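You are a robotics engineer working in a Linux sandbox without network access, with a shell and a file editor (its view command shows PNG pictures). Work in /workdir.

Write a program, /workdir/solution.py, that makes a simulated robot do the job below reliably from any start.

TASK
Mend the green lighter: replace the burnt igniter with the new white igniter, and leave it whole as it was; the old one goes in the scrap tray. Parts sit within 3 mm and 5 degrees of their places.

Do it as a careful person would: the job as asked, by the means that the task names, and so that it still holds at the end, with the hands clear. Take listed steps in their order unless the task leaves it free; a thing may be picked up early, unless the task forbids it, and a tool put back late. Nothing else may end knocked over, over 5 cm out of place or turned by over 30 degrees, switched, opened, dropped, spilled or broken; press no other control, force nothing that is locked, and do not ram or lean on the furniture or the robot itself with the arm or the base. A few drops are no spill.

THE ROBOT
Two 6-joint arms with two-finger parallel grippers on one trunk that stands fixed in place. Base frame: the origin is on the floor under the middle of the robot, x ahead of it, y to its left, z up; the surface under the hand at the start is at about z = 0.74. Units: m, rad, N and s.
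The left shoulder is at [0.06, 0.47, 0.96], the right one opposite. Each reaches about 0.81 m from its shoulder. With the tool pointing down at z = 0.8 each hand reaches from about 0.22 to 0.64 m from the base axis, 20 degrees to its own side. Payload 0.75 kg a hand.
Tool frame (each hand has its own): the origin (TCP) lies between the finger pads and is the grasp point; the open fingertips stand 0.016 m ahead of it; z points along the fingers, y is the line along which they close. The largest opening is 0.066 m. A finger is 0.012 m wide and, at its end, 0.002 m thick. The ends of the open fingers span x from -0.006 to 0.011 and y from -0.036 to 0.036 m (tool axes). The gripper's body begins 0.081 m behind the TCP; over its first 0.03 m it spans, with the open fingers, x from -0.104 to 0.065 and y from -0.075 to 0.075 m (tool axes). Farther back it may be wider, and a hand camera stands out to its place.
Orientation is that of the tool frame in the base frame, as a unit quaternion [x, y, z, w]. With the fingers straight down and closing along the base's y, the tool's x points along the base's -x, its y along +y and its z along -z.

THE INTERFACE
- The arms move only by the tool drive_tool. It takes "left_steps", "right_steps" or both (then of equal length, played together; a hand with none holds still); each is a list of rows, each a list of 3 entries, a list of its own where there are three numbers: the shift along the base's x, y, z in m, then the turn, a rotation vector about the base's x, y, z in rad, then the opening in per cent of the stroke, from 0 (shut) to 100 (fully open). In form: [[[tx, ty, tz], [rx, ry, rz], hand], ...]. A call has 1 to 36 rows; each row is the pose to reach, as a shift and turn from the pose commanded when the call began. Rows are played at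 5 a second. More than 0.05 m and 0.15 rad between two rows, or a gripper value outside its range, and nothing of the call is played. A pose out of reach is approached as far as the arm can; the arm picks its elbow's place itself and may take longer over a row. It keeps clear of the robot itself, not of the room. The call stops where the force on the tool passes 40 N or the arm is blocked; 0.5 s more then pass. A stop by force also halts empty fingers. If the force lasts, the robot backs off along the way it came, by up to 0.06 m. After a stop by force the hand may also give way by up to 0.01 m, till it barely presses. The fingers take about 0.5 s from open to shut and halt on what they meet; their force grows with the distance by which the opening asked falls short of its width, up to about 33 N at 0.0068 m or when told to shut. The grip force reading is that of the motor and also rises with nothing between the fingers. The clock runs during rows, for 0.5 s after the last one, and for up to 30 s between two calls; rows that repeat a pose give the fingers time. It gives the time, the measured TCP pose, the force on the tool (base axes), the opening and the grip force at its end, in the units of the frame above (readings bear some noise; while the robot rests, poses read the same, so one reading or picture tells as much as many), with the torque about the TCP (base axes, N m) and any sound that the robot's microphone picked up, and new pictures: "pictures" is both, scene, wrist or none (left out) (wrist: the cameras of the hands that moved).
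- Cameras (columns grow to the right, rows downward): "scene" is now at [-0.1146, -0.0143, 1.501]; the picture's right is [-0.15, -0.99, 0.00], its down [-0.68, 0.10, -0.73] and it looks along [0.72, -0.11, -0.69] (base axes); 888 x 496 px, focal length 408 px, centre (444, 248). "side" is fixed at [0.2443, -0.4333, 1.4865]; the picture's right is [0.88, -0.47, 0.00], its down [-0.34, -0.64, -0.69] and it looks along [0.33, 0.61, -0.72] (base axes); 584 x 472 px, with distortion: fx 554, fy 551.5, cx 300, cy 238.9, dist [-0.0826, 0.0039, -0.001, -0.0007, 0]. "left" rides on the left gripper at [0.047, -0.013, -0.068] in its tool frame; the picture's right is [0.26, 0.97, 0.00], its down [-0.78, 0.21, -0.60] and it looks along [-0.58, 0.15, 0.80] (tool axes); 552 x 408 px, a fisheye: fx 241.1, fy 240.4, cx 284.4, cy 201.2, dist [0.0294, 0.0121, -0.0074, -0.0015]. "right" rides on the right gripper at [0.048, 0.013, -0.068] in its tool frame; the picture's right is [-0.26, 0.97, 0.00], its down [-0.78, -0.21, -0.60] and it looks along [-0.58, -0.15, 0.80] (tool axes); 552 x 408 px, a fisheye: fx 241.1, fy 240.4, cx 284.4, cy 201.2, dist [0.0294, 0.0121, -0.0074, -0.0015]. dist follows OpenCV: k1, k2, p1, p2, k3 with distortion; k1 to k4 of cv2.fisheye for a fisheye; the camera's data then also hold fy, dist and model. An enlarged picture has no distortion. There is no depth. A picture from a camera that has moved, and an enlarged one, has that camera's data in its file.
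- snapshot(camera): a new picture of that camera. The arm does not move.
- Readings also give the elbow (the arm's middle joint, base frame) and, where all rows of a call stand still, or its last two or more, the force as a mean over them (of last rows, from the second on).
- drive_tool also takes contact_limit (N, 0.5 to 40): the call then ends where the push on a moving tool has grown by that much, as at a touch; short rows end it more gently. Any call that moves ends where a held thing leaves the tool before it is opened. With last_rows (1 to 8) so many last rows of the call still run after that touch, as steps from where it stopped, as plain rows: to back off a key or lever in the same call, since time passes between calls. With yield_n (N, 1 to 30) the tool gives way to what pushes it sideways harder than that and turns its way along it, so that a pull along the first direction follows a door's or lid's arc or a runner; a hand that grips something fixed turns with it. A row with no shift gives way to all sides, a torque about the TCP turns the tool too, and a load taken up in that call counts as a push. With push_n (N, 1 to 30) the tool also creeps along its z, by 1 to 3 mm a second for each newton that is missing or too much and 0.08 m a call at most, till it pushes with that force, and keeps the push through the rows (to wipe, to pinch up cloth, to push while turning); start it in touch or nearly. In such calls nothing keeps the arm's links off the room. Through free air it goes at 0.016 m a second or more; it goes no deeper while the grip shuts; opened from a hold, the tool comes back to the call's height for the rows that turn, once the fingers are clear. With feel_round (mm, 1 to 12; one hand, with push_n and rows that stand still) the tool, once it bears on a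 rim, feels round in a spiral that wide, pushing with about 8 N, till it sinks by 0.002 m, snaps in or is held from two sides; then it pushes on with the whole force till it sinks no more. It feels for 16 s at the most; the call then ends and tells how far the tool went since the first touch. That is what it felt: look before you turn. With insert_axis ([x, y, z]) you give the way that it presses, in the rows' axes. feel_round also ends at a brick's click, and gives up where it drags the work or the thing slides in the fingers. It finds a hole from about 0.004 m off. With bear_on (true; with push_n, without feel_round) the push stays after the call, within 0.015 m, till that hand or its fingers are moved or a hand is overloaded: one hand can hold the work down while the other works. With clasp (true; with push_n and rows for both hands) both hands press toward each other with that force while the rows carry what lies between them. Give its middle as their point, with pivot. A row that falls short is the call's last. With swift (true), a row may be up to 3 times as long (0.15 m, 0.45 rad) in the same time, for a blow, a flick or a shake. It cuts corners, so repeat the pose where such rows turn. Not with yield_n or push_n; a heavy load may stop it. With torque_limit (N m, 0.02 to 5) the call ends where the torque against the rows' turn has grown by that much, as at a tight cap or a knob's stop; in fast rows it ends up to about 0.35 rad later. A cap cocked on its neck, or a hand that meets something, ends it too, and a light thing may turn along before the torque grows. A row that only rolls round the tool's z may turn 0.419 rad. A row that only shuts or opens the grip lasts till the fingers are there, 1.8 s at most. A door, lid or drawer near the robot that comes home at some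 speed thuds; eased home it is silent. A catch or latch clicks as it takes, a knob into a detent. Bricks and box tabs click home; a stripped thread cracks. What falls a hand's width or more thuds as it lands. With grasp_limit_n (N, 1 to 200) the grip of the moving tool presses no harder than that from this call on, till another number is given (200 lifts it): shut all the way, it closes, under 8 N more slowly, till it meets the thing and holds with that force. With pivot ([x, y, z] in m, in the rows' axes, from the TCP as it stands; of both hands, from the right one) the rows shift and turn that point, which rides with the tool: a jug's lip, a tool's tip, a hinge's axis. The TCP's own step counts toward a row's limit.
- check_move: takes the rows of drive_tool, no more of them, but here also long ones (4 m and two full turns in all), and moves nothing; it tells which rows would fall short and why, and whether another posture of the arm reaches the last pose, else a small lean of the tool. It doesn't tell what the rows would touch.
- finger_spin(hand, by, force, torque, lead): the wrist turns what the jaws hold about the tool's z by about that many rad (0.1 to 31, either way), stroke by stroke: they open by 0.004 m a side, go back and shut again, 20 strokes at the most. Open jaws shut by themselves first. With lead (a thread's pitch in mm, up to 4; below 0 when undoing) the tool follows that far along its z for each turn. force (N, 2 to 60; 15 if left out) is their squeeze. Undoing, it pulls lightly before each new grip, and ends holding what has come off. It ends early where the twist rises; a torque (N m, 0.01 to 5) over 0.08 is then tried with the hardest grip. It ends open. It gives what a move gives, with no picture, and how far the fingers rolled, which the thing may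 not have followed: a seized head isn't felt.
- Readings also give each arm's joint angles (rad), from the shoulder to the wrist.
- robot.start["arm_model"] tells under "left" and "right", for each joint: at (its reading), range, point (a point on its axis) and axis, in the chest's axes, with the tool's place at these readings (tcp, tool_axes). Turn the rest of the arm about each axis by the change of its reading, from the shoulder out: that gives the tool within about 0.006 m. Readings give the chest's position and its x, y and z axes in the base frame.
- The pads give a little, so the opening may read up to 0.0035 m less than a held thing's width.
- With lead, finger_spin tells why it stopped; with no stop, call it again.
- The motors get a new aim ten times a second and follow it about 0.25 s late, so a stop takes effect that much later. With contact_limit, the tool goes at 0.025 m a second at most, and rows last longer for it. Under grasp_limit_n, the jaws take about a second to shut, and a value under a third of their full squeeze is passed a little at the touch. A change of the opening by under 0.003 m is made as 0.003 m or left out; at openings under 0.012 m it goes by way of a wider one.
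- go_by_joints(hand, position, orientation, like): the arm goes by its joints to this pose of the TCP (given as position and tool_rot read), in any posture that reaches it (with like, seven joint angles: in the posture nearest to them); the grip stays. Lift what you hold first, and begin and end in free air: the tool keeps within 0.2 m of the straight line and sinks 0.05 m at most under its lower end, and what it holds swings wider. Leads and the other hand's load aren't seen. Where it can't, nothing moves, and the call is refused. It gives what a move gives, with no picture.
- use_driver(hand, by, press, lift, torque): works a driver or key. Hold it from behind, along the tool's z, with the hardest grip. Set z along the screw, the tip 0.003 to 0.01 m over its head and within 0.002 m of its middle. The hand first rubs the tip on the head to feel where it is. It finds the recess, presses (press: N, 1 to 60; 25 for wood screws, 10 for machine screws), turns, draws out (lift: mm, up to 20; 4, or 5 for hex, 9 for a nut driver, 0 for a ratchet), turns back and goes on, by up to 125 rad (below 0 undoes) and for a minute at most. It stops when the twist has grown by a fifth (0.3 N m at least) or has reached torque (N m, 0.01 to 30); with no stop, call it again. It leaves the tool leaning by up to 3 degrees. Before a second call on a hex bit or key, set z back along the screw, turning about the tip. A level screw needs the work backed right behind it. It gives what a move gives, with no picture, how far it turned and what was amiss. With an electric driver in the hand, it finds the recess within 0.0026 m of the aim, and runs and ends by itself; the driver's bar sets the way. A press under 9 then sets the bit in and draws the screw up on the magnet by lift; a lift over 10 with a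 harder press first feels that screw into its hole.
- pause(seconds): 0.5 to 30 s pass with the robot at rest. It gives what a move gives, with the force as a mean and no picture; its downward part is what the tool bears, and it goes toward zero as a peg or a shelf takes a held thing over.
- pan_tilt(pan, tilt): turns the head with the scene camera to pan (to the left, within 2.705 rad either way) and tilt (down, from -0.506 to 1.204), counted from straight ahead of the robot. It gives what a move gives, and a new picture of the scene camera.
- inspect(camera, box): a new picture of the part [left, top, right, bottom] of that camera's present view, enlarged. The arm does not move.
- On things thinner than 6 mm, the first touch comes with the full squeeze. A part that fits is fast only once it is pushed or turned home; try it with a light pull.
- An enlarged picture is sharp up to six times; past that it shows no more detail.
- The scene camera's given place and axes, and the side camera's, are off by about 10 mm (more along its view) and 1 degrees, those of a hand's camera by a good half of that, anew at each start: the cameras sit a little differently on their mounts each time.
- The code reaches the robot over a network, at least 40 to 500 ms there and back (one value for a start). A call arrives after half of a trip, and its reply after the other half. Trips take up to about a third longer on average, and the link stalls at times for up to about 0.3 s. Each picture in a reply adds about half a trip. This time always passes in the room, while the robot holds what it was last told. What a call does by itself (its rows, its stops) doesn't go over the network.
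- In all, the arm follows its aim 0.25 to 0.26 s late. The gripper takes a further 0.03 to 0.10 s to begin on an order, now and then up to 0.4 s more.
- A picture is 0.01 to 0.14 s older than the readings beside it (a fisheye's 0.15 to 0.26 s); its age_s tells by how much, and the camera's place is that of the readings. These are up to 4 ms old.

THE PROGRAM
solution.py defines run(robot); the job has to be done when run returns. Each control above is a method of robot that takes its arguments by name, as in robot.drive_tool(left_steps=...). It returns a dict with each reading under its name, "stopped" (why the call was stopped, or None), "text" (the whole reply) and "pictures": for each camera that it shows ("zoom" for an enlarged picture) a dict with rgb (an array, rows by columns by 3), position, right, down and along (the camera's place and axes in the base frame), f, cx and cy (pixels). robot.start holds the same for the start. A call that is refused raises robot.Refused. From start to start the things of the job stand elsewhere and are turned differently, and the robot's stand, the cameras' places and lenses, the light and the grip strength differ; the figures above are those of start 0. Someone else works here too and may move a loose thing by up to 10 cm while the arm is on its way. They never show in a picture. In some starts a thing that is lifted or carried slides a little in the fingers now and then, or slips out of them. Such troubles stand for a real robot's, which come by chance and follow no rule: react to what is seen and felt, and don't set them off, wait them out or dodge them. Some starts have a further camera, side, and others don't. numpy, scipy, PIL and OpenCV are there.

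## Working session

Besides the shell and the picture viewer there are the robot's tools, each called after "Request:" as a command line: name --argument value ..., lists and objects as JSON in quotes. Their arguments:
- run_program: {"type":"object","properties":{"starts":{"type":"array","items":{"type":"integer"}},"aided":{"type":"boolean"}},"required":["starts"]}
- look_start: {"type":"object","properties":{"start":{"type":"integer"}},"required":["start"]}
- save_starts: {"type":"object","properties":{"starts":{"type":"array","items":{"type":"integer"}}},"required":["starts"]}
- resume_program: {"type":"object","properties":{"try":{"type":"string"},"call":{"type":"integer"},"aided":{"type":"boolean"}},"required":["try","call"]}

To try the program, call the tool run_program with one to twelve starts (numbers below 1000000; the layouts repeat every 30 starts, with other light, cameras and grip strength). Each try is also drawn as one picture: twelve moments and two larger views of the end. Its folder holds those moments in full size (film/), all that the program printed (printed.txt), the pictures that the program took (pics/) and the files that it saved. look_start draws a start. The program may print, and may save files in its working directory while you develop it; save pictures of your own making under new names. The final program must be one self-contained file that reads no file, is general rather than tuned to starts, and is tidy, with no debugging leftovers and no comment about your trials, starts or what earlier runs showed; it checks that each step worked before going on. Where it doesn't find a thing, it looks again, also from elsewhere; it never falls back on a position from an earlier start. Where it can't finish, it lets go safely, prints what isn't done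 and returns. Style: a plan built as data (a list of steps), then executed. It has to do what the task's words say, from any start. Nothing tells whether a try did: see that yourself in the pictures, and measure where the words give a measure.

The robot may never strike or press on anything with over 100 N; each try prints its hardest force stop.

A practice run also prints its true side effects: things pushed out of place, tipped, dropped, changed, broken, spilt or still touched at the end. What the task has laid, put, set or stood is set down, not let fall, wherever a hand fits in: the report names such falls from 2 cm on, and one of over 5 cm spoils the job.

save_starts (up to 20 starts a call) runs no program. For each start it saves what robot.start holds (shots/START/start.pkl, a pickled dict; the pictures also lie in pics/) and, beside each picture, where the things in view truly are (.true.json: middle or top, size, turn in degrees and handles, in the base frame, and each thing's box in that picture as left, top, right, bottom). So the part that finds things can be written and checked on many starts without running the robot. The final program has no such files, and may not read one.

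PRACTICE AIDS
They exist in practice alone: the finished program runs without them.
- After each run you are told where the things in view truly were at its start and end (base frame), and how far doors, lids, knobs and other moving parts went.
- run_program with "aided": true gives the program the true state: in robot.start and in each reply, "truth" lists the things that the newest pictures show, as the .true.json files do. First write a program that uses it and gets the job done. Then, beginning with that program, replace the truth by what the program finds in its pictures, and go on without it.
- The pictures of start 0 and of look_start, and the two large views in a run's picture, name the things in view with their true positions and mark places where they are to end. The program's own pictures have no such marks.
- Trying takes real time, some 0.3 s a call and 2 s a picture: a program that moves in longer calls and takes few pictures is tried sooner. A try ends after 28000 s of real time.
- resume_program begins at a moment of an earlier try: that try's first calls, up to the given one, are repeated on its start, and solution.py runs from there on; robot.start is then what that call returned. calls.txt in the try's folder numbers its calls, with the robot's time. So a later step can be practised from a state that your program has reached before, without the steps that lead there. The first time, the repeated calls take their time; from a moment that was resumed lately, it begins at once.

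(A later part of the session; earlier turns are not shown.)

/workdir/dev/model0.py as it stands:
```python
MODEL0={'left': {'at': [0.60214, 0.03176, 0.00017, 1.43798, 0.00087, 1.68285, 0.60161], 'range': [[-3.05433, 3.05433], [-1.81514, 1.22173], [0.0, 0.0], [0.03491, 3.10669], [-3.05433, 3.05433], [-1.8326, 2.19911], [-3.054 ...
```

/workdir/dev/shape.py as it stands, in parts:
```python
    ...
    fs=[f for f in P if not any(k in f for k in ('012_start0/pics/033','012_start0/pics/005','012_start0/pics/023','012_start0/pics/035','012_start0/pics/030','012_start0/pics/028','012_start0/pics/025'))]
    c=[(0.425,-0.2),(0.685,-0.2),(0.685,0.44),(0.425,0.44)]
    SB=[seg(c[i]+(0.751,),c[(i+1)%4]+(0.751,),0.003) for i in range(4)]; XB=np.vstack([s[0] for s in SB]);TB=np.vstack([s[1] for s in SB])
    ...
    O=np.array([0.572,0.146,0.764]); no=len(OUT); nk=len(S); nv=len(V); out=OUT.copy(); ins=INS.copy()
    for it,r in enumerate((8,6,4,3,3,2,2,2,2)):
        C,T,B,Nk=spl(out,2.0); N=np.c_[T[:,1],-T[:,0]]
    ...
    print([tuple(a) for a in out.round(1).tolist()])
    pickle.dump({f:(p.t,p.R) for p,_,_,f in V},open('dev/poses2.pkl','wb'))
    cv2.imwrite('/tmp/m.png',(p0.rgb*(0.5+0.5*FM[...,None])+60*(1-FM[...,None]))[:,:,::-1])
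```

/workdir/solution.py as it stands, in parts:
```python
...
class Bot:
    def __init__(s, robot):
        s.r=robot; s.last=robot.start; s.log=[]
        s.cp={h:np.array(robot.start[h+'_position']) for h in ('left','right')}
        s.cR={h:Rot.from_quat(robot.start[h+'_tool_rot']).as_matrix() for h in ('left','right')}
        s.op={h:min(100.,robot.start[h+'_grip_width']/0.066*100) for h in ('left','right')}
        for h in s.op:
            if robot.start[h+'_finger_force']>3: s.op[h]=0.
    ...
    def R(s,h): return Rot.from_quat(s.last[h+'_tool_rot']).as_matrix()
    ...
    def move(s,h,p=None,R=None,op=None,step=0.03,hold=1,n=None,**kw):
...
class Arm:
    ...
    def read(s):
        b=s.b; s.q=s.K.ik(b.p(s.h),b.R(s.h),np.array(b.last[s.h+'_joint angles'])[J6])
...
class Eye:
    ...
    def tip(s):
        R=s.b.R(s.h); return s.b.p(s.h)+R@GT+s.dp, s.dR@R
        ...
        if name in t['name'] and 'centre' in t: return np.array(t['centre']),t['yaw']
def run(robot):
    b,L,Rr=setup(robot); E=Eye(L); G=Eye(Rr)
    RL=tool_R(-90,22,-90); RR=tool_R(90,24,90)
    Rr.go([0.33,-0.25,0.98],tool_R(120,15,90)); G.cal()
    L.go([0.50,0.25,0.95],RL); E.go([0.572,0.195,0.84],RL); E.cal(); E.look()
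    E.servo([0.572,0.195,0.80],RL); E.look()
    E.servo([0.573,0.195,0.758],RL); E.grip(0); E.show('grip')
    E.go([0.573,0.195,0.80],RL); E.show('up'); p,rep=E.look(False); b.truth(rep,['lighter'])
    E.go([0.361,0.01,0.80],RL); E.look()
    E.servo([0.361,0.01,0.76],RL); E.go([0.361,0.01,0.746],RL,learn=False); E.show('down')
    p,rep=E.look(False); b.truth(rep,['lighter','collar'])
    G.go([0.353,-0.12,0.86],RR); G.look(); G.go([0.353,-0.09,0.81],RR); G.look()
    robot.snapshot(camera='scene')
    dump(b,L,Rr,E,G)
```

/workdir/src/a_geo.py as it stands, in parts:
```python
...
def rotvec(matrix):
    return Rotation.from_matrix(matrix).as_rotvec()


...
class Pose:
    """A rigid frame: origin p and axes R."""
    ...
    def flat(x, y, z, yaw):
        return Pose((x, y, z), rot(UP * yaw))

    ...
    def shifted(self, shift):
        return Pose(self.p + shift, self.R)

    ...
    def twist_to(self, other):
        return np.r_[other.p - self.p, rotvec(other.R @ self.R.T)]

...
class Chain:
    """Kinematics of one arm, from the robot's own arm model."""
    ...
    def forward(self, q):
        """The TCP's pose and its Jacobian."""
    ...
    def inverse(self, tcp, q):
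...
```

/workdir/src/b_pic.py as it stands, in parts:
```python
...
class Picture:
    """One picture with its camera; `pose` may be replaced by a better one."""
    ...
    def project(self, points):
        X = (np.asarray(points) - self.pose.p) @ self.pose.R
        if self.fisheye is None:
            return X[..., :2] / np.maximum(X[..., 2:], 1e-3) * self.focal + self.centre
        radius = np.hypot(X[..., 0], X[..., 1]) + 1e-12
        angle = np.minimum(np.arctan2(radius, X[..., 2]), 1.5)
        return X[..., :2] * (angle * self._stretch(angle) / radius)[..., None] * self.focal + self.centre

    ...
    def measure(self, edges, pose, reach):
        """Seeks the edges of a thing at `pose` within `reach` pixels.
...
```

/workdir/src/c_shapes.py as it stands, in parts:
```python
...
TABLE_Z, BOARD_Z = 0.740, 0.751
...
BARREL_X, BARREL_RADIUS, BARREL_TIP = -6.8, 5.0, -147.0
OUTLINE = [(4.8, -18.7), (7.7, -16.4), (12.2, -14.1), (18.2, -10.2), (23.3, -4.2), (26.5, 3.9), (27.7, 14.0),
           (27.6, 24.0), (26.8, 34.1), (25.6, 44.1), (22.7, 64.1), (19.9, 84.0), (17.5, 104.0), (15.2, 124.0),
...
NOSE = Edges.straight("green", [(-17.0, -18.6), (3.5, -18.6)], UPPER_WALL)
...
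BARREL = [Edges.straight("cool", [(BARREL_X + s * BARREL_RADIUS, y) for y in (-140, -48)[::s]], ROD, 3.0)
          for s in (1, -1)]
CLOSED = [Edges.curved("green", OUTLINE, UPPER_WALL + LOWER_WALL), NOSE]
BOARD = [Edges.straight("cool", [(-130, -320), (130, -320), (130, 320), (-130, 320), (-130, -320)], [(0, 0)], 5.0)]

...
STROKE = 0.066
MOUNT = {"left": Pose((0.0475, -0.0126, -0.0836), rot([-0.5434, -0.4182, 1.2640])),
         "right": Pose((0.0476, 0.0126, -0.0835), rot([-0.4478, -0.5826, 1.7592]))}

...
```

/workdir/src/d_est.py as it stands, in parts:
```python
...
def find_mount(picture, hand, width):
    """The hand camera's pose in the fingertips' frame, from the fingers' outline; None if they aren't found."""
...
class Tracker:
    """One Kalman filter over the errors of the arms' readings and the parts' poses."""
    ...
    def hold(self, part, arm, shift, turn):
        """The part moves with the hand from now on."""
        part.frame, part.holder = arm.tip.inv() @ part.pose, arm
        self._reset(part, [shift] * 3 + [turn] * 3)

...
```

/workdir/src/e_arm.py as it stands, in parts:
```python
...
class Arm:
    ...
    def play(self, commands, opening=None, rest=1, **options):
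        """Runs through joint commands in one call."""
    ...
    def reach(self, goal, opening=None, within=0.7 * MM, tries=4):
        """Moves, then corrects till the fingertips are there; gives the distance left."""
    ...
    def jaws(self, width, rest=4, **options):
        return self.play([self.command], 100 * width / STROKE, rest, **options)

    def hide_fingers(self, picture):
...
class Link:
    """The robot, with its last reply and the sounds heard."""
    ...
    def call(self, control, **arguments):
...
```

```bash
cd /workdir; cat > dev/h.py <<'EOF'

# ------------- dev harness
import pickle, os
np.set_printoptions(precision=4, suppress=True, linewidth=170)
def tool_R(cam, lean=0.0, to=None):
    to = cam if to is None else to
    a=np.radians(cam); x=np.array([np.cos(a),np.sin(a),0]); z=-UP; R=np.stack([x,np.cross(z,x),z],1)
    b=np.radians(to); return rot(np.cross(z,[np.cos(b),np.sin(b),0])*np.radians(lean))@R
def P(x,y,z,R): return Pose(np.array([x,y,z])*MM,R)
def fmt(p): return '%s %s'%(np.round(p.p*1e3,1),np.round(np.degrees(rotvec(p.R)),1))
class Dev:
    def __init__(s,robot):
        s.link=Link(robot); s.L,s.R=s.link.arms; s.tr=Tracker(s.link.arms); s.log=[]
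        for k,v in s.tr.parts.items(): setattr(s,k,v)
    def cal(s,a):
        a.mount=find_mount(Picture(s.link.call('snapshot',camera=a.hand)['pictures'][a.hand]),a.hand,a.width); print('mount',a.hand,fmt(MOUNT[a.hand].inv()@a.mount))
    def truth(s,*names):
        for t in s.link.reply.get('truth',[]):
            if 'centre' in t and any(n in t['name'] for n in names): print('   T',t['name'],t['centre'],t['size'],t['yaw'],t['tilt'],t['foot_top_z'])
    def look(s,a,shapes,reach=6,tag=''):
        d=s.link.call('snapshot',camera=a.hand)['pictures'][a.hand]; p=Picture(d); p.pose=a.tip@a.mount
        for b in s.link.arms: b.hide_fingers(p)
        t0=a.tip; rel={k:t0.inv()@k.pose for k in shapes}; q=s.tr.fit(a,p,shapes,reach) if shapes else {}
        nm={v:k for k,v in s.tr.parts.items()}
        print('look',tag,a.hand,'tip',np.round(a.tip.p*1e3,1),'d',np.round(t0.twist_to(a.tip)*[1e3,1e3,1e3,57.3,57.3,57.3],1),*['| %s %.2f %d %s'%(nm[k],*q[k],fmt(k.pose) if nm[k]!='board' else '') for k in shapes])
        s.log.append(dict(tag=tag,hand=a.hand,position=list(d['position']),cam=(p.pose.p,p.pose.R),clear=np.packbits(p.clear),q=[b.q for b in s.link.arms],cmd=[b.command for b in s.link.arms],err=[b.error for b in s.link.arms],w=[b.width for b in s.link.arms],mount=(a.mount.p,a.mount.R),parts={k:(v.pose.p,v.pose.R) for k,v in s.tr.parts.items() if v.frame is not None},truth=s.link.reply.get('truth')))
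        return p,q
    def show(s,a,tag='',goal=None):
        print(tag,a.hand,'tip',np.round(a.tip.p*1e3,1),'' if goal is None else np.round(goal.twist_to(a.tip)*[1e3,1e3,1e3,57.3,57.3,57.3],1),'F',a.force,'w',a.width,s.link.reply[a.hand+'_finger_force'],'e',np.round((a.command-a.q)*1e3),s.link.reply['stopped'] or '',s.link.heard); s.link.heard=[]
    def dump(s):
        r=s.link.robot; s.link.robot=None; rep=s.link.reply; s.link.reply=None
        pickle.dump(s.log,open('looks.pkl','wb')); s.log=[]
        st=dict(arms=[{k:((v.p,v.R) if isinstance(v,Pose) else v) for k,v in a.__dict__.items() if k not in('link','chain')} for a in s.link.arms],model=s.model,cov=s.tr.cov,parts={k:((v.frame.p,v.frame.R),v.holder and v.holder.hand) for k,v in s.tr.parts.items() if v.frame is not None})
        pickle.dump(st,open('state.pkl','wb')); s.link.robot=r; s.link.reply=rep
def begin(robot,f=None):
    if f:
        st=pickle.load(open('/workdir/runs/%s/state.pkl'%f,'rb')); robot.start['arm_model']=st['model']
    d=Dev(robot); d.model=robot.start['arm_model']
    if f:
        for a,x in zip(d.link.arms,st['arms']): a.__dict__.update(x); a.mount=Pose(*x['mount']); a.read(); d.tr.seen_from[a]=a.q.copy()
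        d.tr.cov=st['cov']
        for k,(fr,h) in st['parts'].items(): d.tr.parts[k].frame=Pose(*fr); d.tr.parts[k].holder={'left':d.L,'right':d.R,None:None}[h]
    return d
EOF
cat > dev/mk.sh <<'EOF'
#!/bin/bash
cd /workdir; cat src/[a-e]_*.py dev/h.py > solution.py; for f in "$@"; do cat dev/$f >> solution.py; done; python3 -m py_compile solution.py
EOF
sed -i 's/Pose((0.0475, -0.0126, -0.0836)/Pose((0.0450, -0.0126, -0.0836)/; s/Pose((0.0476, 0.0126, -0.0835)/Pose((0.0451, 0.0126, -0.0835)/' src/c_shapes.py
cat > dev/f1.py <<'EOF'
def run(robot):
    d=begin(robot); L,R,tr=d.L,d.R,d.tr
    RL=tool_R(-86,22); RR=tool_R(90,24)
    tr.lay(d.board,Pose.flat(0.555,0.12,0,0),BOARD_Z,0.002,0.003); tr.lay(d.lighter,Pose.flat(0.572,0.146,0,0),BOARD_Z,0.005,0.02)
    R.move(P(330,-250,960,tool_R(120,15,90))); d.cal(R)
    L.move(P(500,250,930,RL)); L.move(P(572,195,850,RL)); d.cal(L)
    S={d.board:BOARD,d.lighter:CLOSED}
    d.look(L,S,24)
    g=lambda z:d.lighter.pose@P(-0.6,52,z,RL)
    L.reach(g(45)); d.look(L,S,8); L.reach(g(7)); d.show(L,'at',g(7)); d.look(L,S)
    L.jaws(0); d.show(L,'grip'); tr.hold(d.lighter,L,0.001,0.02); d.look(L,S)
    L.move(L.tip.shifted([0,0,0.04])); d.look(L,S); d.truth('green lighter')
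    W=Pose.flat(0.36,-0.04,TABLE_Z,0)
    at=lambda z:W.shifted([0,0,z*MM])@d.lighter.frame.inv()
    L.move(at(45)); d.look(L,S); L.reach(at(10)); d.look(L,S); L.move(at(-2),free=False); d.show(L,'down'); d.look(L,S); d.truth('green lighter')
    tr.lay(d.lighter,d.lighter.pose,TABLE_Z,0.002,0.01); d.look(L,S)
    S={d.board:BOARD,d.lighter:CLOSED+BARREL}
    c=lambda y,z:d.lighter.pose@P(BARREL_X,y,z,RR)
    R.move(c(-40,110)); d.look(R,S,24); d.look(R,S,6)
    R.move(c(-32,60)); d.look(R,S,8)
    R.reach(c(-32,35)); d.look(R,S,8); d.truth('green lighter','collar')
    d.dump()
EOF
dev/mk.sh f1.py
cat > dev/ov.py <<'EOF'
"""overlay: python3 dev/ov.py run out.png cols scale idx..."""
import sys,glob,json,pickle
exec(open('/workdir/solution.py').read().split('# ------------- dev harness')[0].split('\ndef run(')[0]) if False else None
for f in sorted(glob.glob('/workdir/src/[a-e]_*.py')): exec(open(f).read())
np.set_printoptions(precision=4, suppress=True, linewidth=170)
def load(run):
    dd=glob.glob('/workdir/runs/%s*'%run)[0]; L=pickle.load(open(dd+'/looks.pkl','rb')); J=[(f,json.load(open(f))) for f in sorted(glob.glob(dd+'/pics/*[t].json'))]; k=0
    for l in L:
        for j in range(k,len(J)):
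            if J[j][0].endswith(l['hand']+'.json') and np.allclose(J[j][1]['position'],l['position'],atol=1e-6): l['file']=J[j][0].replace('.json','.png'); l['data']=J[j][1]; k=j+1; break
    return L
def pic(l):
    p=Picture(dict(l['data'],rgb=cv2.imread(l['file'])[:,:,::-1])); p.pose=Pose(*l['cam']); p.clear=np.unpackbits(l['clear'])[:p.clear.size].reshape(p.clear.shape); return p
def draw(p,sets,s=2):
    im=cv2.resize(p.rgb.astype(np.uint8),None,fx=s,fy=s,interpolation=cv2.INTER_CUBIC)
    for shape,pose in sets:
        for e in shape:
            X,sl,off,f=p.measure(e,pose,2)
            for u,o,ff in zip(p.project(X),off,f): cv2.circle(im,tuple(np.round(((u+0.5)*s-0.5)*8).astype(int).tolist()),8,(255,255,0) if ff and abs(o)<1 else (255,0,255),-1,cv2.LINE_AA,3)
    return im
def top(p,pose,x0,x1,y0,y1,z,res):
    X,Y=np.meshgrid(np.arange(x1,x0,-res),np.arange(y1,y0,-res),indexing='ij')
    uv=p.project(pose(np.stack([X,Y,np.full_like(X,z,dtype=float)],-1)*MM)).astype(np.float32)
    im=cv2.remap(p.rgb,uv[...,0],uv[...,1],cv2.INTER_CUBIC).clip(0,255).astype(np.uint8)
    for y in range(int(np.ceil(y0/10))*10,int(y1)+1,10): c=int((y1-y)/res); cv2.line(im,(c,0),(c,10),(255,255,0),1); cv2.putText(im,str(y),(c+2,22),0,0.4,(255,255,0),1)
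    for x in range(int(np.ceil(x0/5))*5,int(x1)+1,5): r=int((x1-x)/res); cv2.line(im,(0,r),(10,r),(255,255,0),1); cv2.putText(im,str(x),(12,r+4),0,0.4,(255,255,0),1)
    return im
def sheet(ims,cols,out='/tmp/m.png'):
    h=max(i.shape[0] for i in ims); w=max(i.shape[1] for i in ims); ims=[np.pad(i,((0,h-i.shape[0]),(0,w-i.shape[1]),(0,0))) for i in ims]
    while len(ims)%cols: ims.append(ims[0]*0)
    cv2.imwrite(out,np.vstack([np.hstack(ims[i:i+cols]) for i in range(0,len(ims),cols)])[:,:,::-1])
EOF
python3 - <<'EOF'
exec(open('dev/ov.py').read())
for h in HANDS:
    E=[]
    for i in range(20):
        d=pickle.load(open(f'shots/{i}/start.pkl','rb')); m=find_mount(Picture(d['pictures'][h]),h,d[h+'_grip_width'])
        if m is None: print('fail',i,h); continue
        E.append(MOUNT[h].twist_to(m)*[1e3,1e3,1e3,57.3,57.3,57.3])
    print(h,np.mean(E,0),np.std(E,0),np.abs(E).max(0))
EOF
```

```text
left [-0.3511  0.3354 -0.1704  0.0908 -0.3428 -0.0427] [4.5529 3.2921 5.122  0.2667 0.3359 0.2689] [8.9617 6.4083 8.9967 0.5095 0.9914 0.5054]
right [ 0.2396 -0.371  -0.9776 -0.1109 -0.3321  0.0924] [4.1305 2.8794 5.8008 0.2751 0.313  0.2619] [ 9.1103  6.0568 10.5694  0.5292  1.2662  0.5804]
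```

Request:
run_program --starts '[0]' --aided true

```text
start 0: the program ran to its end; ended at 41 s after 38 calls; force stops 0; side effects: gl shell was pushed out of place; gl shell is still touched; gl cover is still touched; picture: runs/014_start0/film.png
truly, at the start (base frame, m): white igniter middle [0.485, 0.285, 0.757], turned -90.0 degrees; red trigger middle [0.574, 0.172, 0.764], turned -90.0 degrees; green case cover middle [0.572, 0.202, 0.771], turned -90.0 degrees; nose collar middle [0.565, 0.116, 0.764], turned 88.0 degrees; scrap tray top [0.485, -0.135, 0.755], turned -90.0 degrees; scrap tray middle [0.485, -0.135, 0.762], turned -90.0 degrees; green lighter middle [0.572, 0.146, 0.76], turned -90.0 degrees; gas lighter board middle [0.555, 0.12, 0.745], turned -90.0 degrees
truly, at the end (base frame, m): white igniter middle [0.485, 0.285, 0.757], turned -90.0 degrees; red trigger middle [0.366, -0.013, 0.754], turned -89.0 degrees; green case cover middle [0.364, 0.017, 0.76], turned -90.0 degrees; nose collar middle [0.358, -0.069, 0.753], turned 3.0 degrees; scrap tray top [0.485, -0.135, 0.755], turned -90.0 degrees; green lighter middle [0.365, -0.039, 0.75], turned -90.0 degrees; scrap tray middle [0.485, -0.135, 0.762], turned -90.0 degrees; gas lighter board middle [0.555, 0.12, 0.745], turned -90.0 degrees
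 [ 0.6 -2.1  2.7 -0.2 -0.1  0. ] | board 1.00 148  | lighter 0.95 184 [571.6 146.3 751. ] [-0. -0. -0.]
look  left tip [570.7 198.4 796.8] d [ 0.  -0.  -0.5  0.1 -0.  -0.2] | board 1.00 123  | lighter 0.95 184 [571.8 146.1 751. ] [0. 0. 0.]
at left tip [570.7 196.8 758.7] [-0.4 -1.4  0.7 -0.2 -0.   0.1] F [ 0.9 -1.3  2.6] w 0.0659 0.0 e [-10.  15. -15.  27.   8. -28.]  []
look  left tip [570.7 196.4 758.1] d [-0.  -0.4 -0.6  0.1 -0.2 -0. ] | board 0.93 53  | lighter 0.95 184 [571.8 145.7 751.1] [ 0.  -0.  -0.1]
grip left tip [570.3 196.  757.8]  F [-0.3 -0.3  4.5] w 0.0485 33.0 e [-10.  15. -17.  23.  10. -22.]  []
look  left tip [570.2 196.  757.9] d [-0.1  0.   0.1 -0.   0.   0. ] | board 0.83 49  | lighter 0.92 159 [570.4 145.8 751.2] [-0.  -0.3 -0. ]
look  left tip [568.4 196.9 793.8] d [-0.1 -0.   0.3 -0.   0.   0. ] | board 1.00 108  | lighter 0.93 160 [568.3 146.7 787.2] [-0.   0.5 -0.3]
   T green lighter [0.569, 0.147, 0.796] [0.294, 0.054, 0.018] -90.0 1 [0.786, 0.806]
look  left tip [359.5  12.5 791.9] d [-1.3  0.1 -0.5  0.   0.1 -0. ] | board 1.00 41  | lighter 0.94 162 [359.6 -37.6 784.4] [0.9 0.6 0.1]
look  left tip [360.4  10.3 756.4] d [-0.1  0.  -0.2  0.   0.  -0. ] | board 1.00 23  | lighter 0.94 162 [360.5 -39.9 749.5] [0.2 0.1 0.1]
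down left tip [361.    9.6 747.6]  F [ 2.4 -0.2  6.6] w 0.0483 32.9 e [ -6.  14.   3.  61. -16. -65.]  []
look  left tip [361.2   9.5 748. ] d [ 0.2 -0.1  0.3 -0.  -0.   0. ] | board 1.00 23  | lighter 0.94 161 [361.6 -40.7 741.4] [-0.2 -0.6  0.3]
   T green lighter [0.365, -0.039, 0.75] [0.294, 0.054, 0.018] -90.0 1 [0.74, 0.759]
look  left tip [361.6   9.9 746.8] d [ 0.5  0.3 -1.2  0.1  0.1  0. ] | board 1.00 22  | lighter 0.94 162 [361.9 -40.4 740. ] [-0.  -0.   0.2]
look  right tip [ 347.7 -100.   838.9] d [ -3.8 -10.5   0.3  -1.7   1.4   2. ] | board 1.00 20  | lighter 0.86 119 [361.5 -40.2 740.1] [ 0.  -0.   0.2]
look  right tip [ 348.2 -100.1  839.4] d [ 0.5 -0.1  0.5  0.1  0.3 -0. ] | board 1.00 20  | lighter 0.84 110 [361.3 -40.2 740.1] [ 0.  -0.   0.2]
look  right tip [356.3 -75.2 796.6] d [ 0.8 -0.6 -0.6  0.1  0.5 -0. ] | board 1.00 18  | lighter 0.89 117 [361.2 -40.2 740.1] [ 0.  -0.   0.2]
look  right tip [355.  -72.6 775.4] d [ 0.3 -0.2  0.1  0.   0.2 -0. ] | board 1.00 14  | lighter 0.88 114 [361.  -40.2 740. ] [ 0.  -0.   0.2]
   T nose collar [0.358, -0.069, 0.753] [0.024, 0.024, 0.026] 3.0 90 [0.741, 0.766]
   T green lighter [0.365, -0.039, 0.75] [0.294, 0.054, 0.018] -90.0 1 [0.74, 0.759]
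```

```bash
cd /workdir; python3 - <<'EOF'
exec(open('dev/ov.py').read())
L=load('014'); ims=[]
for i in (1,7,9,13):
    l=L[i]; p=pic(l); ims.append(draw(p,[(BOARD,Pose(*l['parts']['board'])),(CLOSED+(BARREL if i>9 else []),Pose(*l['parts']['lighter']))],2)[:,100:1000])
sheet(ims,2)
EOF
```

```text
Traceback (most recent call last):
  File "<stdin>", line 4, in <module>
IndexError: list index out of range
```

View /tmp/m.png

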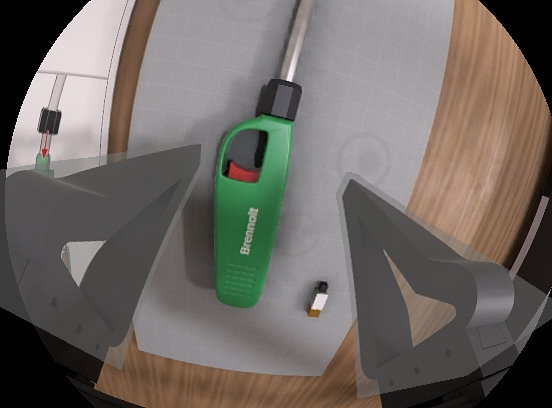

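```bash
cd /workdir; python3 - <<'EOF'
exec(open('dev/ov.py').read())
L=load('014'); ims=[]
for i in (1,6,8,12):
    l=L[i]; p=pic(l); ims.append(draw(p,[(BOARD,Pose(*l['parts']['board'])),(CLOSED+(BARREL if i>9 else []),Pose(*l['parts']['lighter']))],2)[:650,100:1000])
sheet(ims,2)
EOF
```

```text
(no output)
```

View /tmp/m.png

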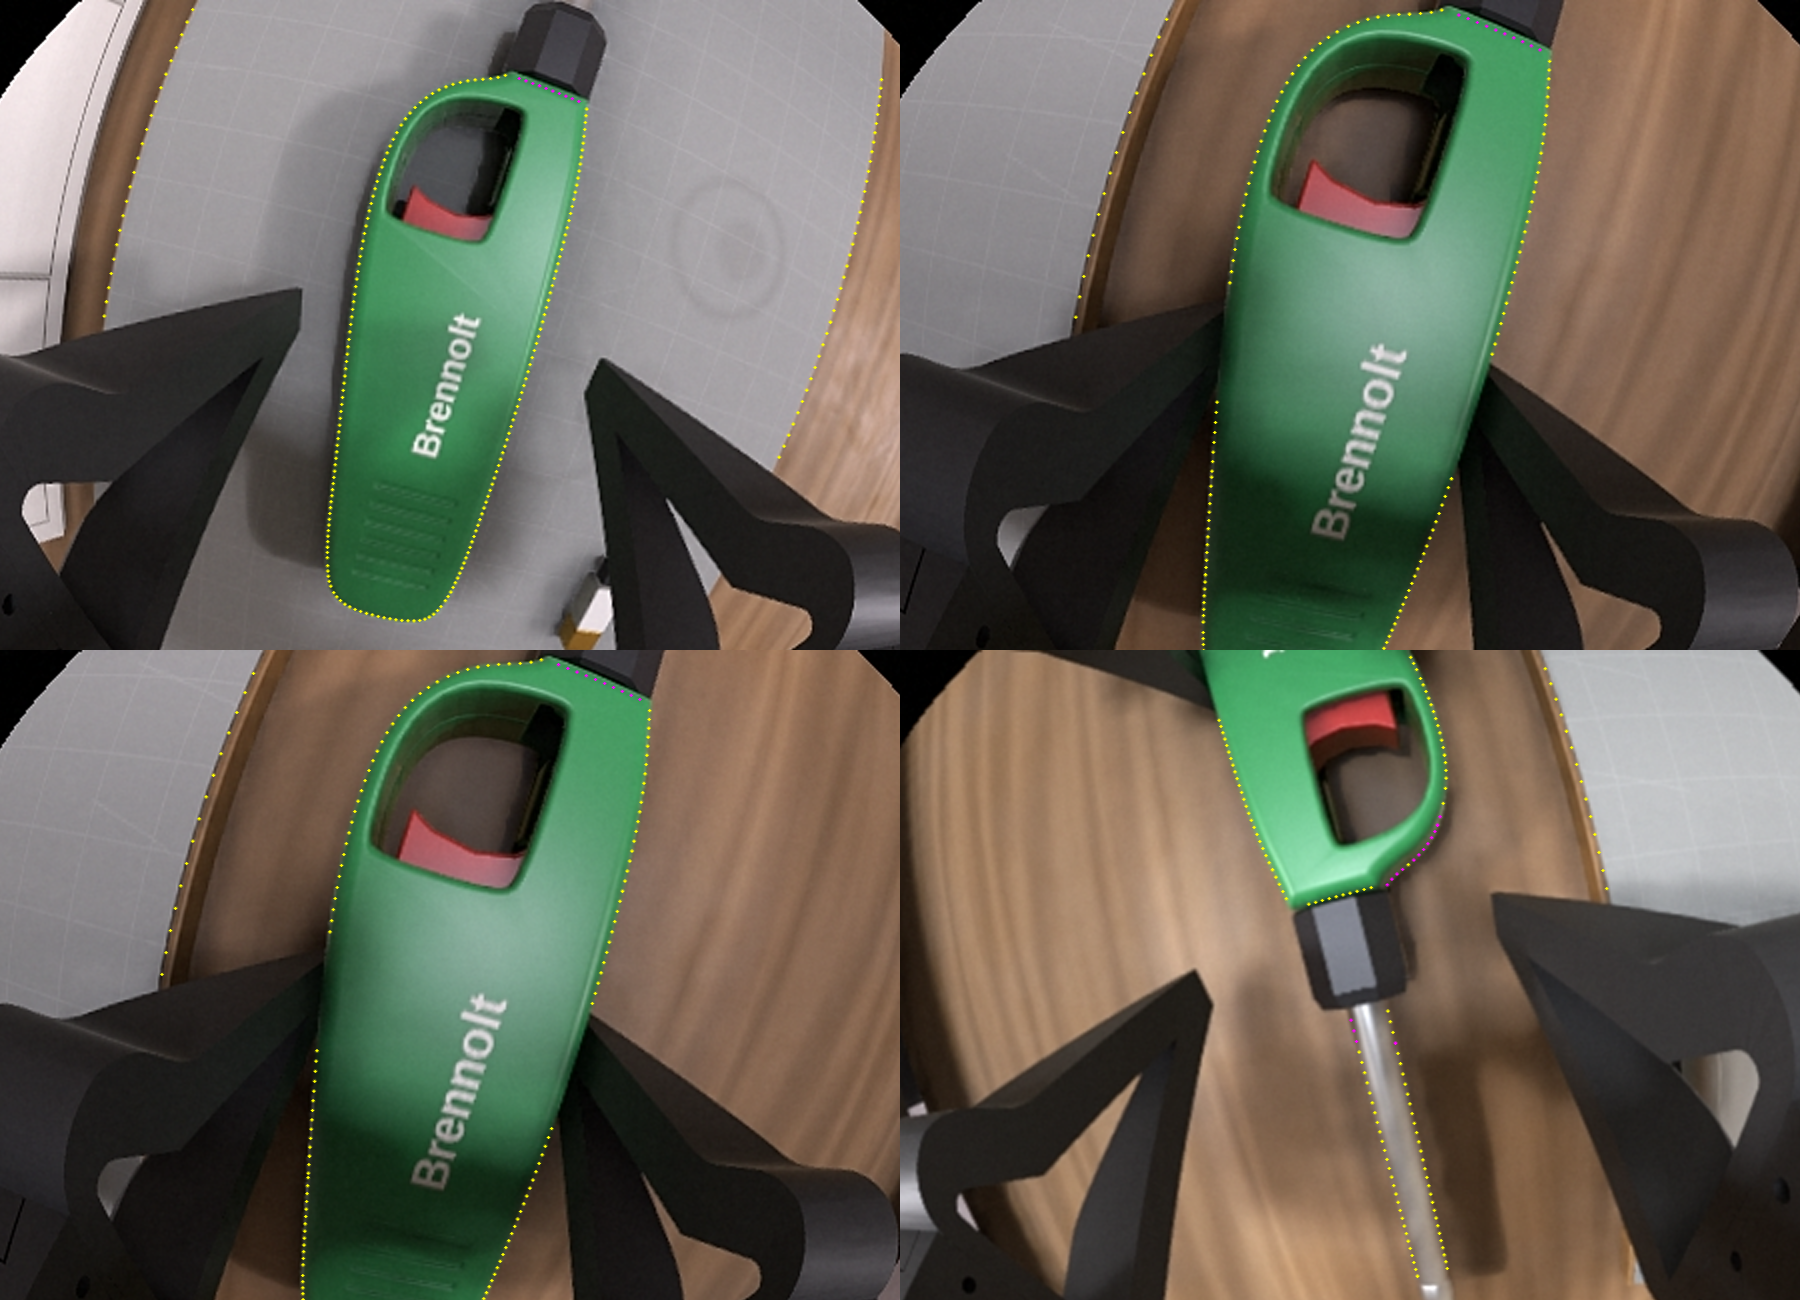

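```bash
cd /workdir; sed -i 's/c=\[(0.425,-0.2),(0.685,-0.2),(0.685,0.44),(0.425,0.44)\]/I=float(sys.argv[1])*1e-3; c=[(0.425+I,-0.2+I),(0.685-I,-0.2+I),(0.685-I,0.44-I),(0.425+I,0.44-I)]/; s/^    pickle.dump({f/    print("len",out[:,1].max(),out[:,1].min(),"w",np.ptp(out[:,0]),out[:,0].max(),"res",np.median(e[tag%2==0]),np.median(e[tag%2==1]))\n    pickle.dump({f/; s/enumerate((8,6,4,3,3,2,2,2,2))/enumerate((12,10,8,6,4,3,3,2,2,2,2))/' dev/shape.py; for i in 0 2 3 4 5; do echo inset $i; python3 dev/shape.py $i 2>&1 | grep -E '^len|^005 0(24|53|59)|^012 0(18|21)|^013'; done
```

```text
inset 0
005 024 [-2.9 -6.1 10.3] [-0.11 -0.51 -0.16] 270 0.07 184 0.15
005 053 [-5.7  2.6  9.1] [-0.19  0.31 -0.49] 107 0.1 140 0.07
005 059 [-6.3  4.3  6.6] [ 0.06  0.2  -0.55] 122 0.1 169 0.07
012 018 [-3. -1. 11.] [-0.   -0.37 -0.01] 170 0.06 94 0.25
012 021 [-3.4 -5.4  9.1] [-0.01 -0.51 -0.16] 204 0.1 136 0.32
013 007 [-2.5 -4.7 10.9] [-0.11 -0.42 -0.09] 223 0.07 184 0.08
013 013 [-3.  -4.7 10.2] [-0.08 -0.47 -0.13] 194 0.07 184 0.05
len 146.64958615084873 -18.721736957051156 w 54.8054061754628 27.68947875984504 res 0.06931421931920762 0.09174785763603852
inset 2
005 024 [-3.2 -2.7  7.5] [-0.12 -0.5  -0.16] 266 0.07 183 0.14
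005 053 [-4.6  4.4  7. ] [-0.21  0.36 -0.49] 105 0.1 140 0.07
005 059 [-4.8  6.6  4.8] [ 0.06  0.28 -0.53] 121 0.1 170 0.07
012 018 [-3.3 -1.7  8.9] [ 0.05 -0.36 -0.03] 167 0.05 93 0.23
012 021 [-4.5 -3.3  7. ] [-0.02 -0.52 -0.17] 201 0.1 137 0.35
013 007 [-2.8 -2.6  8. ] [-0.11 -0.42 -0.09] 220 0.06 184 0.08
013 013 [-3.4 -2.6  7.9] [-0.09 -0.47 -0.12] 193 0.07 184 0.06
len 146.78203816111565 -18.308181534001328 w 53.82652514674451 26.954159957885945 res 0.06964233294297845 0.09392715625956792
inset 3
005 024 [-3.4 -1.1  6.2] [-0.12 -0.5  -0.16] 264 0.07 183 0.13
005 053 [-4.1  5.4  5.7] [-0.19  0.34 -0.49] 104 0.1 139 0.08
005 059 [-4.1  7.8  3.9] [ 0.06  0.29 -0.53] 118 0.1 168 0.07
012 018 [-3.5 -2.   7.8] [ 0.05 -0.37 -0.04] 167 0.06 92 0.23
012 021 [-5.  -2.3  5.8] [-0.02 -0.52 -0.17] 200 0.1 137 0.4
013 007 [-3.  -1.7  6.6] [-0.11 -0.42 -0.09] 218 0.06 183 0.08
013 013 [-3.6 -1.7  6.8] [-0.09 -0.47 -0.12] 191 0.07 183 0.06
len 146.8783909158026 -18.228487855731448 w 53.36057136006042 26.615370493891387 res 0.07028719534060437 0.09540381184466311
inset 4
005 024 [-3.5  0.6  4.8] [-0.13 -0.5  -0.15] 261 0.07 182 0.14
005 053 [-3.6  6.4  4.6] [-0.19  0.35 -0.49] 103 0.1 139 0.07
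005 059 [-3.4  9.   3. ] [ 0.05  0.33 -0.54] 117 0.1 169 0.09
012 018 [-3.7 -2.3  6.8] [ 0.06 -0.37 -0.04] 165 0.06 91 0.24
012 021 [-5.5 -1.3  4.7] [-0.03 -0.52 -0.18] 199 0.1 136 0.38
013 007 [-3.2 -0.6  5.2] [-0.12 -0.41 -0.09] 217 0.06 182 0.09
013 013 [-3.8 -0.7  5.6] [-0.09 -0.47 -0.12] 188 0.07 182 0.06
len 146.95703477790332 -18.156856008750704 w 52.88309563529985 26.265827621001048 res 0.06977859770815009 0.10002337831869923
inset 5
005 024 [-3.7  2.3  3.4] [-0.13 -0.49 -0.15] 258 0.07 182 0.13
005 053 [-3.1  7.3  3.5] [-0.2   0.38 -0.49] 101 0.1 138 0.08
005 059 [-2.7 10.3  2.4] [ 0.04  0.41 -0.57] 117 0.1 168 0.11
012 018 [-3.9 -2.7  5.7] [ 0.08 -0.37 -0.05] 165 0.07 90 0.22
012 021 [-6.1 -0.3  3.7] [-0.04 -0.54 -0.19] 197 0.1 136 0.38
013 007 [-3.4  0.4  3.7] [-0.12 -0.41 -0.08] 215 0.06 182 0.08
013 013 [-4.   0.3  4.5] [-0.09 -0.47 -0.12] 187 0.06 182 0.06
len 146.9992578956448 -18.10427680663803 w 52.391356759710476 25.913111179130727 res 0.06978167021441359 0.10015272960590542
```

```bash
cd /workdir; python3 dev/shape.py 2 2>&1 | grep -E '^\[\(' > /tmp/o.txt; python3 - <<'EOF'
import re,textwrap
o=open('/tmp/o.txt').read().strip(); o=o[:o.index(']')+1]; print(o)
s=open('src/c_shapes.py').read()
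body=textwrap.fill(o.replace('), (',')@(').replace(', ',',~').replace('@',', '),108,subsequent_indent=' '*11).replace('~',' ')
s=re.sub(r'OUTLINE = \[.*?\]\n','OUTLINE = '+body+'\n',s,flags=re.S,count=1)
s=s.replace('(-130, -320), (130, -320), (130, 320), (-130, 320), (-130, -320)','(-128, -318), (128, -318), (128, 318), (-128, 318), (-128, -318)').replace('LOWER_WALL), NOSE]','LOWER_WALL)]')
open('src/c_shapes.py','w').write(s)
EOF
python3 - <<'EOF'
s=open('/workdir/dev/f1.py').read()
s=s.replace("    d.dump()\n","""    R.reach(c(-32,7),opening=60); d.look(R,S); d.show(R,'at',c(-32,7)); R.jaws(0); d.show(R,'grip')
    for i in range(5):
        R.move(R.tip.shifted([0,-0.012,0]),free=False); d.show(R,'pull'); d.show(L)
    d.look(R,{d.lighter:CLOSED}); d.truth('green lighter','collar')
    R.jaws(0.04); R.move(R.tip.shifted([0,-0.01,0.05])); L.jaws(0.066); L.move(L.tip.shifted([0,0.02,0.05]))
    tr.lay(d.lighter,d.lighter.pose,TABLE_Z,0.002,0.01); d.look(L,S,8); d.look(R,S,8); d.truth('green lighter','collar')
    d.dump()
""")
open('/workdir/dev/f1.py','w').write(s)
EOF
dev/mk.sh f1.py
```

```text
[(2.8, -17.3), (6.1, -14.3), (11.3, -11.4), (16.5, -8.3), (21.5, -3.1), (25.1, 4.2), (26.8, 14.0), (27.0, 24.0), (26.3, 34.0), (25.2, 44.0), (22.3, 64.0), (19.4, 84.0), (17.0, 104.0), (14.8, 124.0), (12.9, 133.8), (10.3, 140.6), (5.6, 144.7), (-2.0, 146.5), (-8.0, 146.8), (-15.0, 146.0), (-21.4, 143.5), (-25.0, 137.2), (-26.5, 128.0), (-26.9, 104.0), (-26.5, 84.0), (-25.8, 64.0), (-24.8, 44.0), (-23.5, 24.0), (-21.6, 4.1), (-20.0, -5.8), (-17.5, -18.3)]
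```

Request:
run_program --starts '[0]' --aided true

```text
start 0: the program ran to its end; ended at 61 s after 57 calls; force stops 0; side effects: gl shell was pushed out of place; picture: runs/015_start0/film.png
truly, at the start (base frame, m): white igniter middle [0.485, 0.285, 0.757], turned -90.0 degrees; red trigger middle [0.574, 0.172, 0.764], turned -90.0 degrees; green case cover middle [0.572, 0.202, 0.771], turned -90.0 degrees; nose collar middle [0.565, 0.116, 0.764], turned 88.0 degrees; scrap tray top [0.485, -0.135, 0.755], turned -90.0 degrees; scrap tray middle [0.485, -0.135, 0.762], turned -90.0 degrees; green lighter middle [0.572, 0.146, 0.76], turned -90.0 degrees; gas lighter board middle [0.555, 0.12, 0.745], turned -90.0 degrees
truly, at the end (base frame, m): white igniter middle [0.485, 0.285, 0.757], turned -90.0 degrees; red trigger middle [0.363, -0.02, 0.753], turned -91.0 degrees; green case cover middle [0.36, 0.011, 0.76], turned -91.0 degrees; nose collar middle [0.349, -0.105, 0.752], turned -1.0 degrees; scrap tray top [0.485, -0.135, 0.755], turned -90.0 degrees; green lighter middle [0.36, -0.045, 0.749], turned -91.0 degrees; scrap tray middle [0.485, -0.135, 0.762], turned -90.0 degrees; gas lighter board middle [0.555, 0.12, 0.745], turned -90.0 degrees; gas lighter leaflet middle [0.807, 0.122, 0.873], turned -88.0 degrees
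 [354.4 -72.9 775.4] d [0.7 0.1 0.6 0.1 0.3 0. ] | board 1.00 15  | lighter 0.93 112 [360.7 -41.1 740.1] [-0. -0.  0.]
   T nose collar [0.355, -0.072, 0.753] [0.024, 0.024, 0.026] 3.0 90 [0.741, 0.766]
   T green lighter [0.362, -0.041, 0.749] [0.294, 0.054, 0.018] -90.0 1 [0.74, 0.759]
look  right tip [353.7 -73.  747. ] d [0.7 0.3 0.3 0.1 0.1 0. ] | board 1.00 12  | lighter 0.66 75 [360.6 -41.1 740.1] [-0. -0.  0.]
at right tip [353.7 -73.  747. ] [-0.1  0.1 -0.   0.1  0.2  0.1] F [-0.3 -1.4  3.6] w 0.0399 0.1 e [ -7.  30. -15.  72.   6. -79.]  []
grip right tip [353.6 -72.9 746.6]  F [2.1 0.  6.3] w 0.0235 32.4 e [ -5.  28. -15.  61.   5. -67.]  []
pull right tip [349.7 -77.4 747.4]  F [ 6.5 14.8 -9.7] w 0.0235 32.8 e [-28. -16. -10.  59.  11. -77.]  []
 left tip [356.4   5.2 750. ]  F [-3.3 -1.9  3.6] w 0.0485 33.0 e [-16.  11.  -2.  38.  -8. -58.]  []
pull right tip [347.1 -80.6 749.8]  F [  7.1  17.5 -11.1] w 0.0235 33.1 e [ -30.  -16.    0.   85.    4. -115.]  []
 left tip [354.2   1.8 751.2]  F [-5.3 -4.9  4.2] w 0.0485 32.9 e [-23.  11.   4.  39. -10. -60.]  []
pull right tip [344.8 -83.7 752.2]  F [  8.2  19.6 -12.9] w 0.0235 32.8 e [ -30.  -15.   -1.   78.    8. -107.]  []
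 left tip [352.3  -0.9 752.4]  F [-3.3 -6.8  5.9] w 0.0485 33.0 e [-28.  11.   7.  35. -10. -60.]  []
pull right tip [348.  -95.5 753. ]  F [ 8.3  8.3 -9.3] w 0.0235 32.7 e [ -12.  -14.   -7.  100.    5. -109.]  ['heard: pop']
 left tip [357.9   4.4 751. ]  F [-0.8 -1.6  5.5] w 0.0485 33.2 e [-16.  10.   7.  49. -14. -52.]  []
pull right tip [ 348.5 -106.5  752.7]  F [ 6.7  8.3 -9.6] w 0.0235 32.7 e [ -14.  -16.   -7.   92.    0. -102.]  []
 left tip [358.9   5.1 750.5]  F [-1.3 -1.3  6. ] w 0.0485 32.8 e [-13.   8.   9.  45. -17. -49.]  []
look  right tip [ 348.4 -106.5  752.7] d [-0.1  0.   0.  -0.   0.   0. ] | lighter 0.00 0 [360.6 -41.1 740.1] [-0. -0.  0.]
   T nose collar [0.349, -0.105, 0.759] [0.024, 0.024, 0.026] -61.0 88 [0.746, 0.772]
   T green lighter [0.359, -0.046, 0.751] [0.294, 0.054, 0.018] -91.0 1 [0.74, 0.763]
look  left tip [360.8  25.1 803.6] d [ 0.2  1.7 -0.1  0.1  0.   0.1] | board 1.00 66  | lighter 0.98 183 [359.3 -43.7 740. ] [-0. -0. -1.]
look  right tip [ 353.1 -110.5  811.7] d [-0.8  0.3 -0.2  0.   0.3 -0.1] | board 1.00 20  | lighter 0.66 81 [359.3 -44.  740. ] [ 0.  -0.  -0.9]
   T nose collar [0.349, -0.105, 0.752] [0.024, 0.024, 0.026] -1.0 90 [0.74, 0.764]
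   T green lighter [0.36, -0.045, 0.749] [0.294, 0.054, 0.018] -91.0 0 [0.74, 0.758]
```

```bash
cd /workdir; cat > /tmp/k1.py <<'EOF'
exec(open('dev/ov.py').read()); exec(open('dev/model0.py').read())
D={'left':[],'right':[]}
ch={h:Chain(MODEL0[h],np.array([0,0,0.96])) for h in HANDS}
for f in sorted(glob.glob('runs/0*/log.pkl')):
    if 'start0' not in f: continue
    for l in pickle.load(open(f,'rb')):
        if 'r' not in l: continue
        r=l['r'];h=l['h']
        if r['stopped']: break
        tcp=Pose(r[h+'_position'],Rotation.from_quat(r[h+'_tool_rot']).as_matrix()); q=ch[h].inverse(tcp,np.array(r[h+'_joint angles'])[Chain.JOINTS]); qc=ch[h].inverse(Pose(l['cp'],l['cR']),q)
        J=ch[h].forward(q)[1]; tau=J.T@np.r_[r[h+'_contact_force'],r[h+'_moment']]
        if np.abs(qc-q).max()<0.15: D[h].append((q,qc-q,tau))
def feats(c,q):
    # gravity torque features: link k's first moment in its own frame
    link=Pose(); ax=[];pt=[];Ls=[]
    for point,axis,R in zip(c.points,c.axes,rot(c.axes*(q-c.rest)[:,None])):
        ax.append(link.R@axis); pt.append(link(point)); link=link@Pose(point-R@point,R); Ls.append(link)
    F=np.zeros((6,6,4))
    for k in range(6):
        for j in range(k+1):
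            g=np.cross(UP,ax[j]); F[j,k,0]=g@(pt[k]-pt[j]); F[j,k,1:]=g@Ls[k].R
    return F.reshape(6,-1)
for h in HANDS:
    q,e,tau=map(np.array,zip(*D[h])); print(h,len(q)); Fe=np.array([feats(ch[h],x) for x in q])
    for j in range(6):
        A=np.c_[e[:,j],Fe[:,j],np.ones(len(q))]; x=np.linalg.lstsq(A,tau[:,j],rcond=1e-4)[0]; r=A@x-tau[:,j]
        print(j,'K',round(-x[0],1),'res',r.std().round(3),'tau pct',np.percentile(tau[:,j],[5,25,50,75,95]).round(2),'sag',np.percentile(A[:,1:]@x[1:]/-x[0],[5,50,95]).round(3))
EOF
python3 /tmp/k1.py
```

```text
left 775
0 K 68.5 res 0.576 tau pct [-0.84 -0.31  0.09  0.47  0.98] sag [-0.005 -0.005 -0.005]
1 K 29.3 res 1.23 tau pct [-1.68 -0.58  0.23  1.2   2.39] sag [-0.006  0.001  0.014]
2 K 78.3 res 2.015 tau pct [-3.24 -1.18  0.47  2.03  4.03] sag [-0.014 -0.007 -0.   ]
3 K 7.4 res 0.19 tau pct [-0.35 -0.18 -0.05  0.08  0.28] sag [0.006 0.016 0.023]
4 K -1.0 res 1.534 tau pct [-2.32 -0.73  0.26  1.19  3.05] sag [-0.755 -0.174 -0.071]
5 K 0.8 res 0.028 tau pct [-0.05 -0.02 -0.01  0.01  0.04] sag [-0.03  -0.025 -0.017]
right 45
0 K 8.1 res 0.585 tau pct [-0.88 -0.09  0.11  0.41  1.2 ] sag [0.014 0.014 0.014]
1 K 47.7 res 1.114 tau pct [-9.15 -1.41  0.17  1.16  3.09] sag [-0.152  0.023  0.035]
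2 K 113.4 res 1.515 tau pct [-5.45 -2.98  0.12  3.01  3.84] sag [-0.039 -0.025 -0.012]
3 K 7.7 res 0.094 tau pct [-0.33 -0.08  0.02  0.07  0.17] sag [-0.052  0.045  0.046]
4 K -62.4 res 1.376 tau pct [-1.97 -1.61 -0.12  2.14  3.02] sag [-0.019 -0.012  0.02 ]
5 K 0.9 res 0.07 tau pct [-0.06 -0.04  0.01  0.03  0.06] sag [-0.069 -0.044  0.01 ]
```

```bash
cd /workdir; python3 - <<'EOF'
exec(open('dev/ov.py').read())
L=load('015')
for l in L[::2]: print(l['q'][0].round(2),l['q'][1].round(2),(l['err'][0]*1e3).round(0),(l['err'][1]*1e3).round(0))
EOF
cat > dev/f2.py <<'EOF'
def run(robot):
    d=begin(robot,'015_start0'); L,R,tr=d.L,d.R,d.tr
    R.move(R.tip.shifted([0,-0.1,0.1]))
    RL=tool_R(-86,24); g=P(300,40,742,RL)
    L.move(L.tip.shifted([-0.06,0.02,0])); L.jaws(0); L.reach(g.shifted([0,0,0.01])); L.move(g.shifted([0,0,-0.004]),free=False)
    rec=[]
    def note(t):
        r=d.link.call('pause',seconds=1.0); rec.append((L.q,L.command,L.force,r['left_moment'])); d.show(L,t)
    note('touch'); c0=L.command.copy()
    for dq in ([0,.04,0,0,0,0],[0,.08,0,0,0,0],[0,.12,0,0,0,0],[0,.12,.03,0,0,0],[0,.12,.06,0,0,0],[0.015,.12,.06,0,0,0],[-0.015,.12,.06,0,0,0],[0,.12,.06,0,0.05,0],[0,.12,.06,0,-0.05,0],[0,.12,.06,0.05,0,0],[0,.12,.06,-0.05,0,0],[0,.12,.06,0,0,0]):
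        L.play([c0+dq],rest=2); note(str(dq))
    d.look(L,{d.lighter:CLOSED,d.board:BOARD})
    pickle.dump(rec,open('rec.pkl','wb'))
EOF
dev/mk.sh f2.py
```

```text
[0.36 0.78 1.08 0.37 1.16 1.87] [ 0.54 -0.11  1.99  0.23  1.13  1.51] [ 0.  0.  1.  2. -6. -3. -0.  0. -0.] [0. 0. 0. 0. 0. 0. 0. 0. 0.]
[0.36 0.91 1.14 0.43 0.97 1.77] [ 0.54 -0.12  1.99  0.23  1.13  1.51] [ 1.  0.  2.  1. -7. -4. -0. -0.  0.] [0. 0. 0. 0. 0. 0. 0. 0. 0.]
[0.36 0.85 1.12 0.4  1.05 1.81] [ 0.54 -0.12  1.99  0.23  1.13  1.51] [ 1. -0.  3.  1. -7. -3. -0. -0.  0.] [0. 0. 0. 0. 0. 0. 0. 0. 0.]
[0.91 0.72 1.54 0.37 0.59 2.28] [ 0.54 -0.12  1.99  0.23  1.13  1.51] [-1. -1.  4.  1. -8. -7.  0. -1.  0.] [0. 0. 0. 0. 0. 0. 0. 0. 0.]
[0.91 0.74 1.54 0.39 0.57 2.26] [ 0.54 -0.12  1.99  0.23  1.13  1.51] [ -3.  -1.   6.   1.  -6. -10.   0.  -2.  -0.] [0. 0. 0. 0. 0. 0. 0. 0. 0.]
[0.91 0.74 1.53 0.38 0.57 2.26] [0.8  0.41 1.79 0.42 0.72 2.09] [-2. -1.  6. -0. -8. -9.  0. -1. -0.] [ -8.   3.   1. -18.  36. -23.   1.  -0.   0.]
[0.91 0.74 1.53 0.39 0.57 2.26] [0.83 0.56 1.8  0.58 0.5  1.96] [ -2.  -1.   6.   0.  -7. -10.  -0.  -1.  -0.] [-16.   4.  -8.  -6.  57. -31.   3.   0.  -1.]
[0.92 0.74 1.52 0.39 0.57 2.25] [0.78 0.54 1.95 0.75 0.38 1.73] [ -2.  -1.   6.   0.  -7. -10.   0.  -1.  -0.] [-17.   3. -10.  -4.  62. -33.   3.   0.  -1.]
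[0.89 0.6  1.59 0.37 0.65 2.27] [0.76 0.39 1.96 0.62 0.48 1.86] [-3. -3.  9.  1. -7. -9.  0. -1. -0.] [-17.   3. -12.  -1.  66. -33.   3.   1.  -2.]
```

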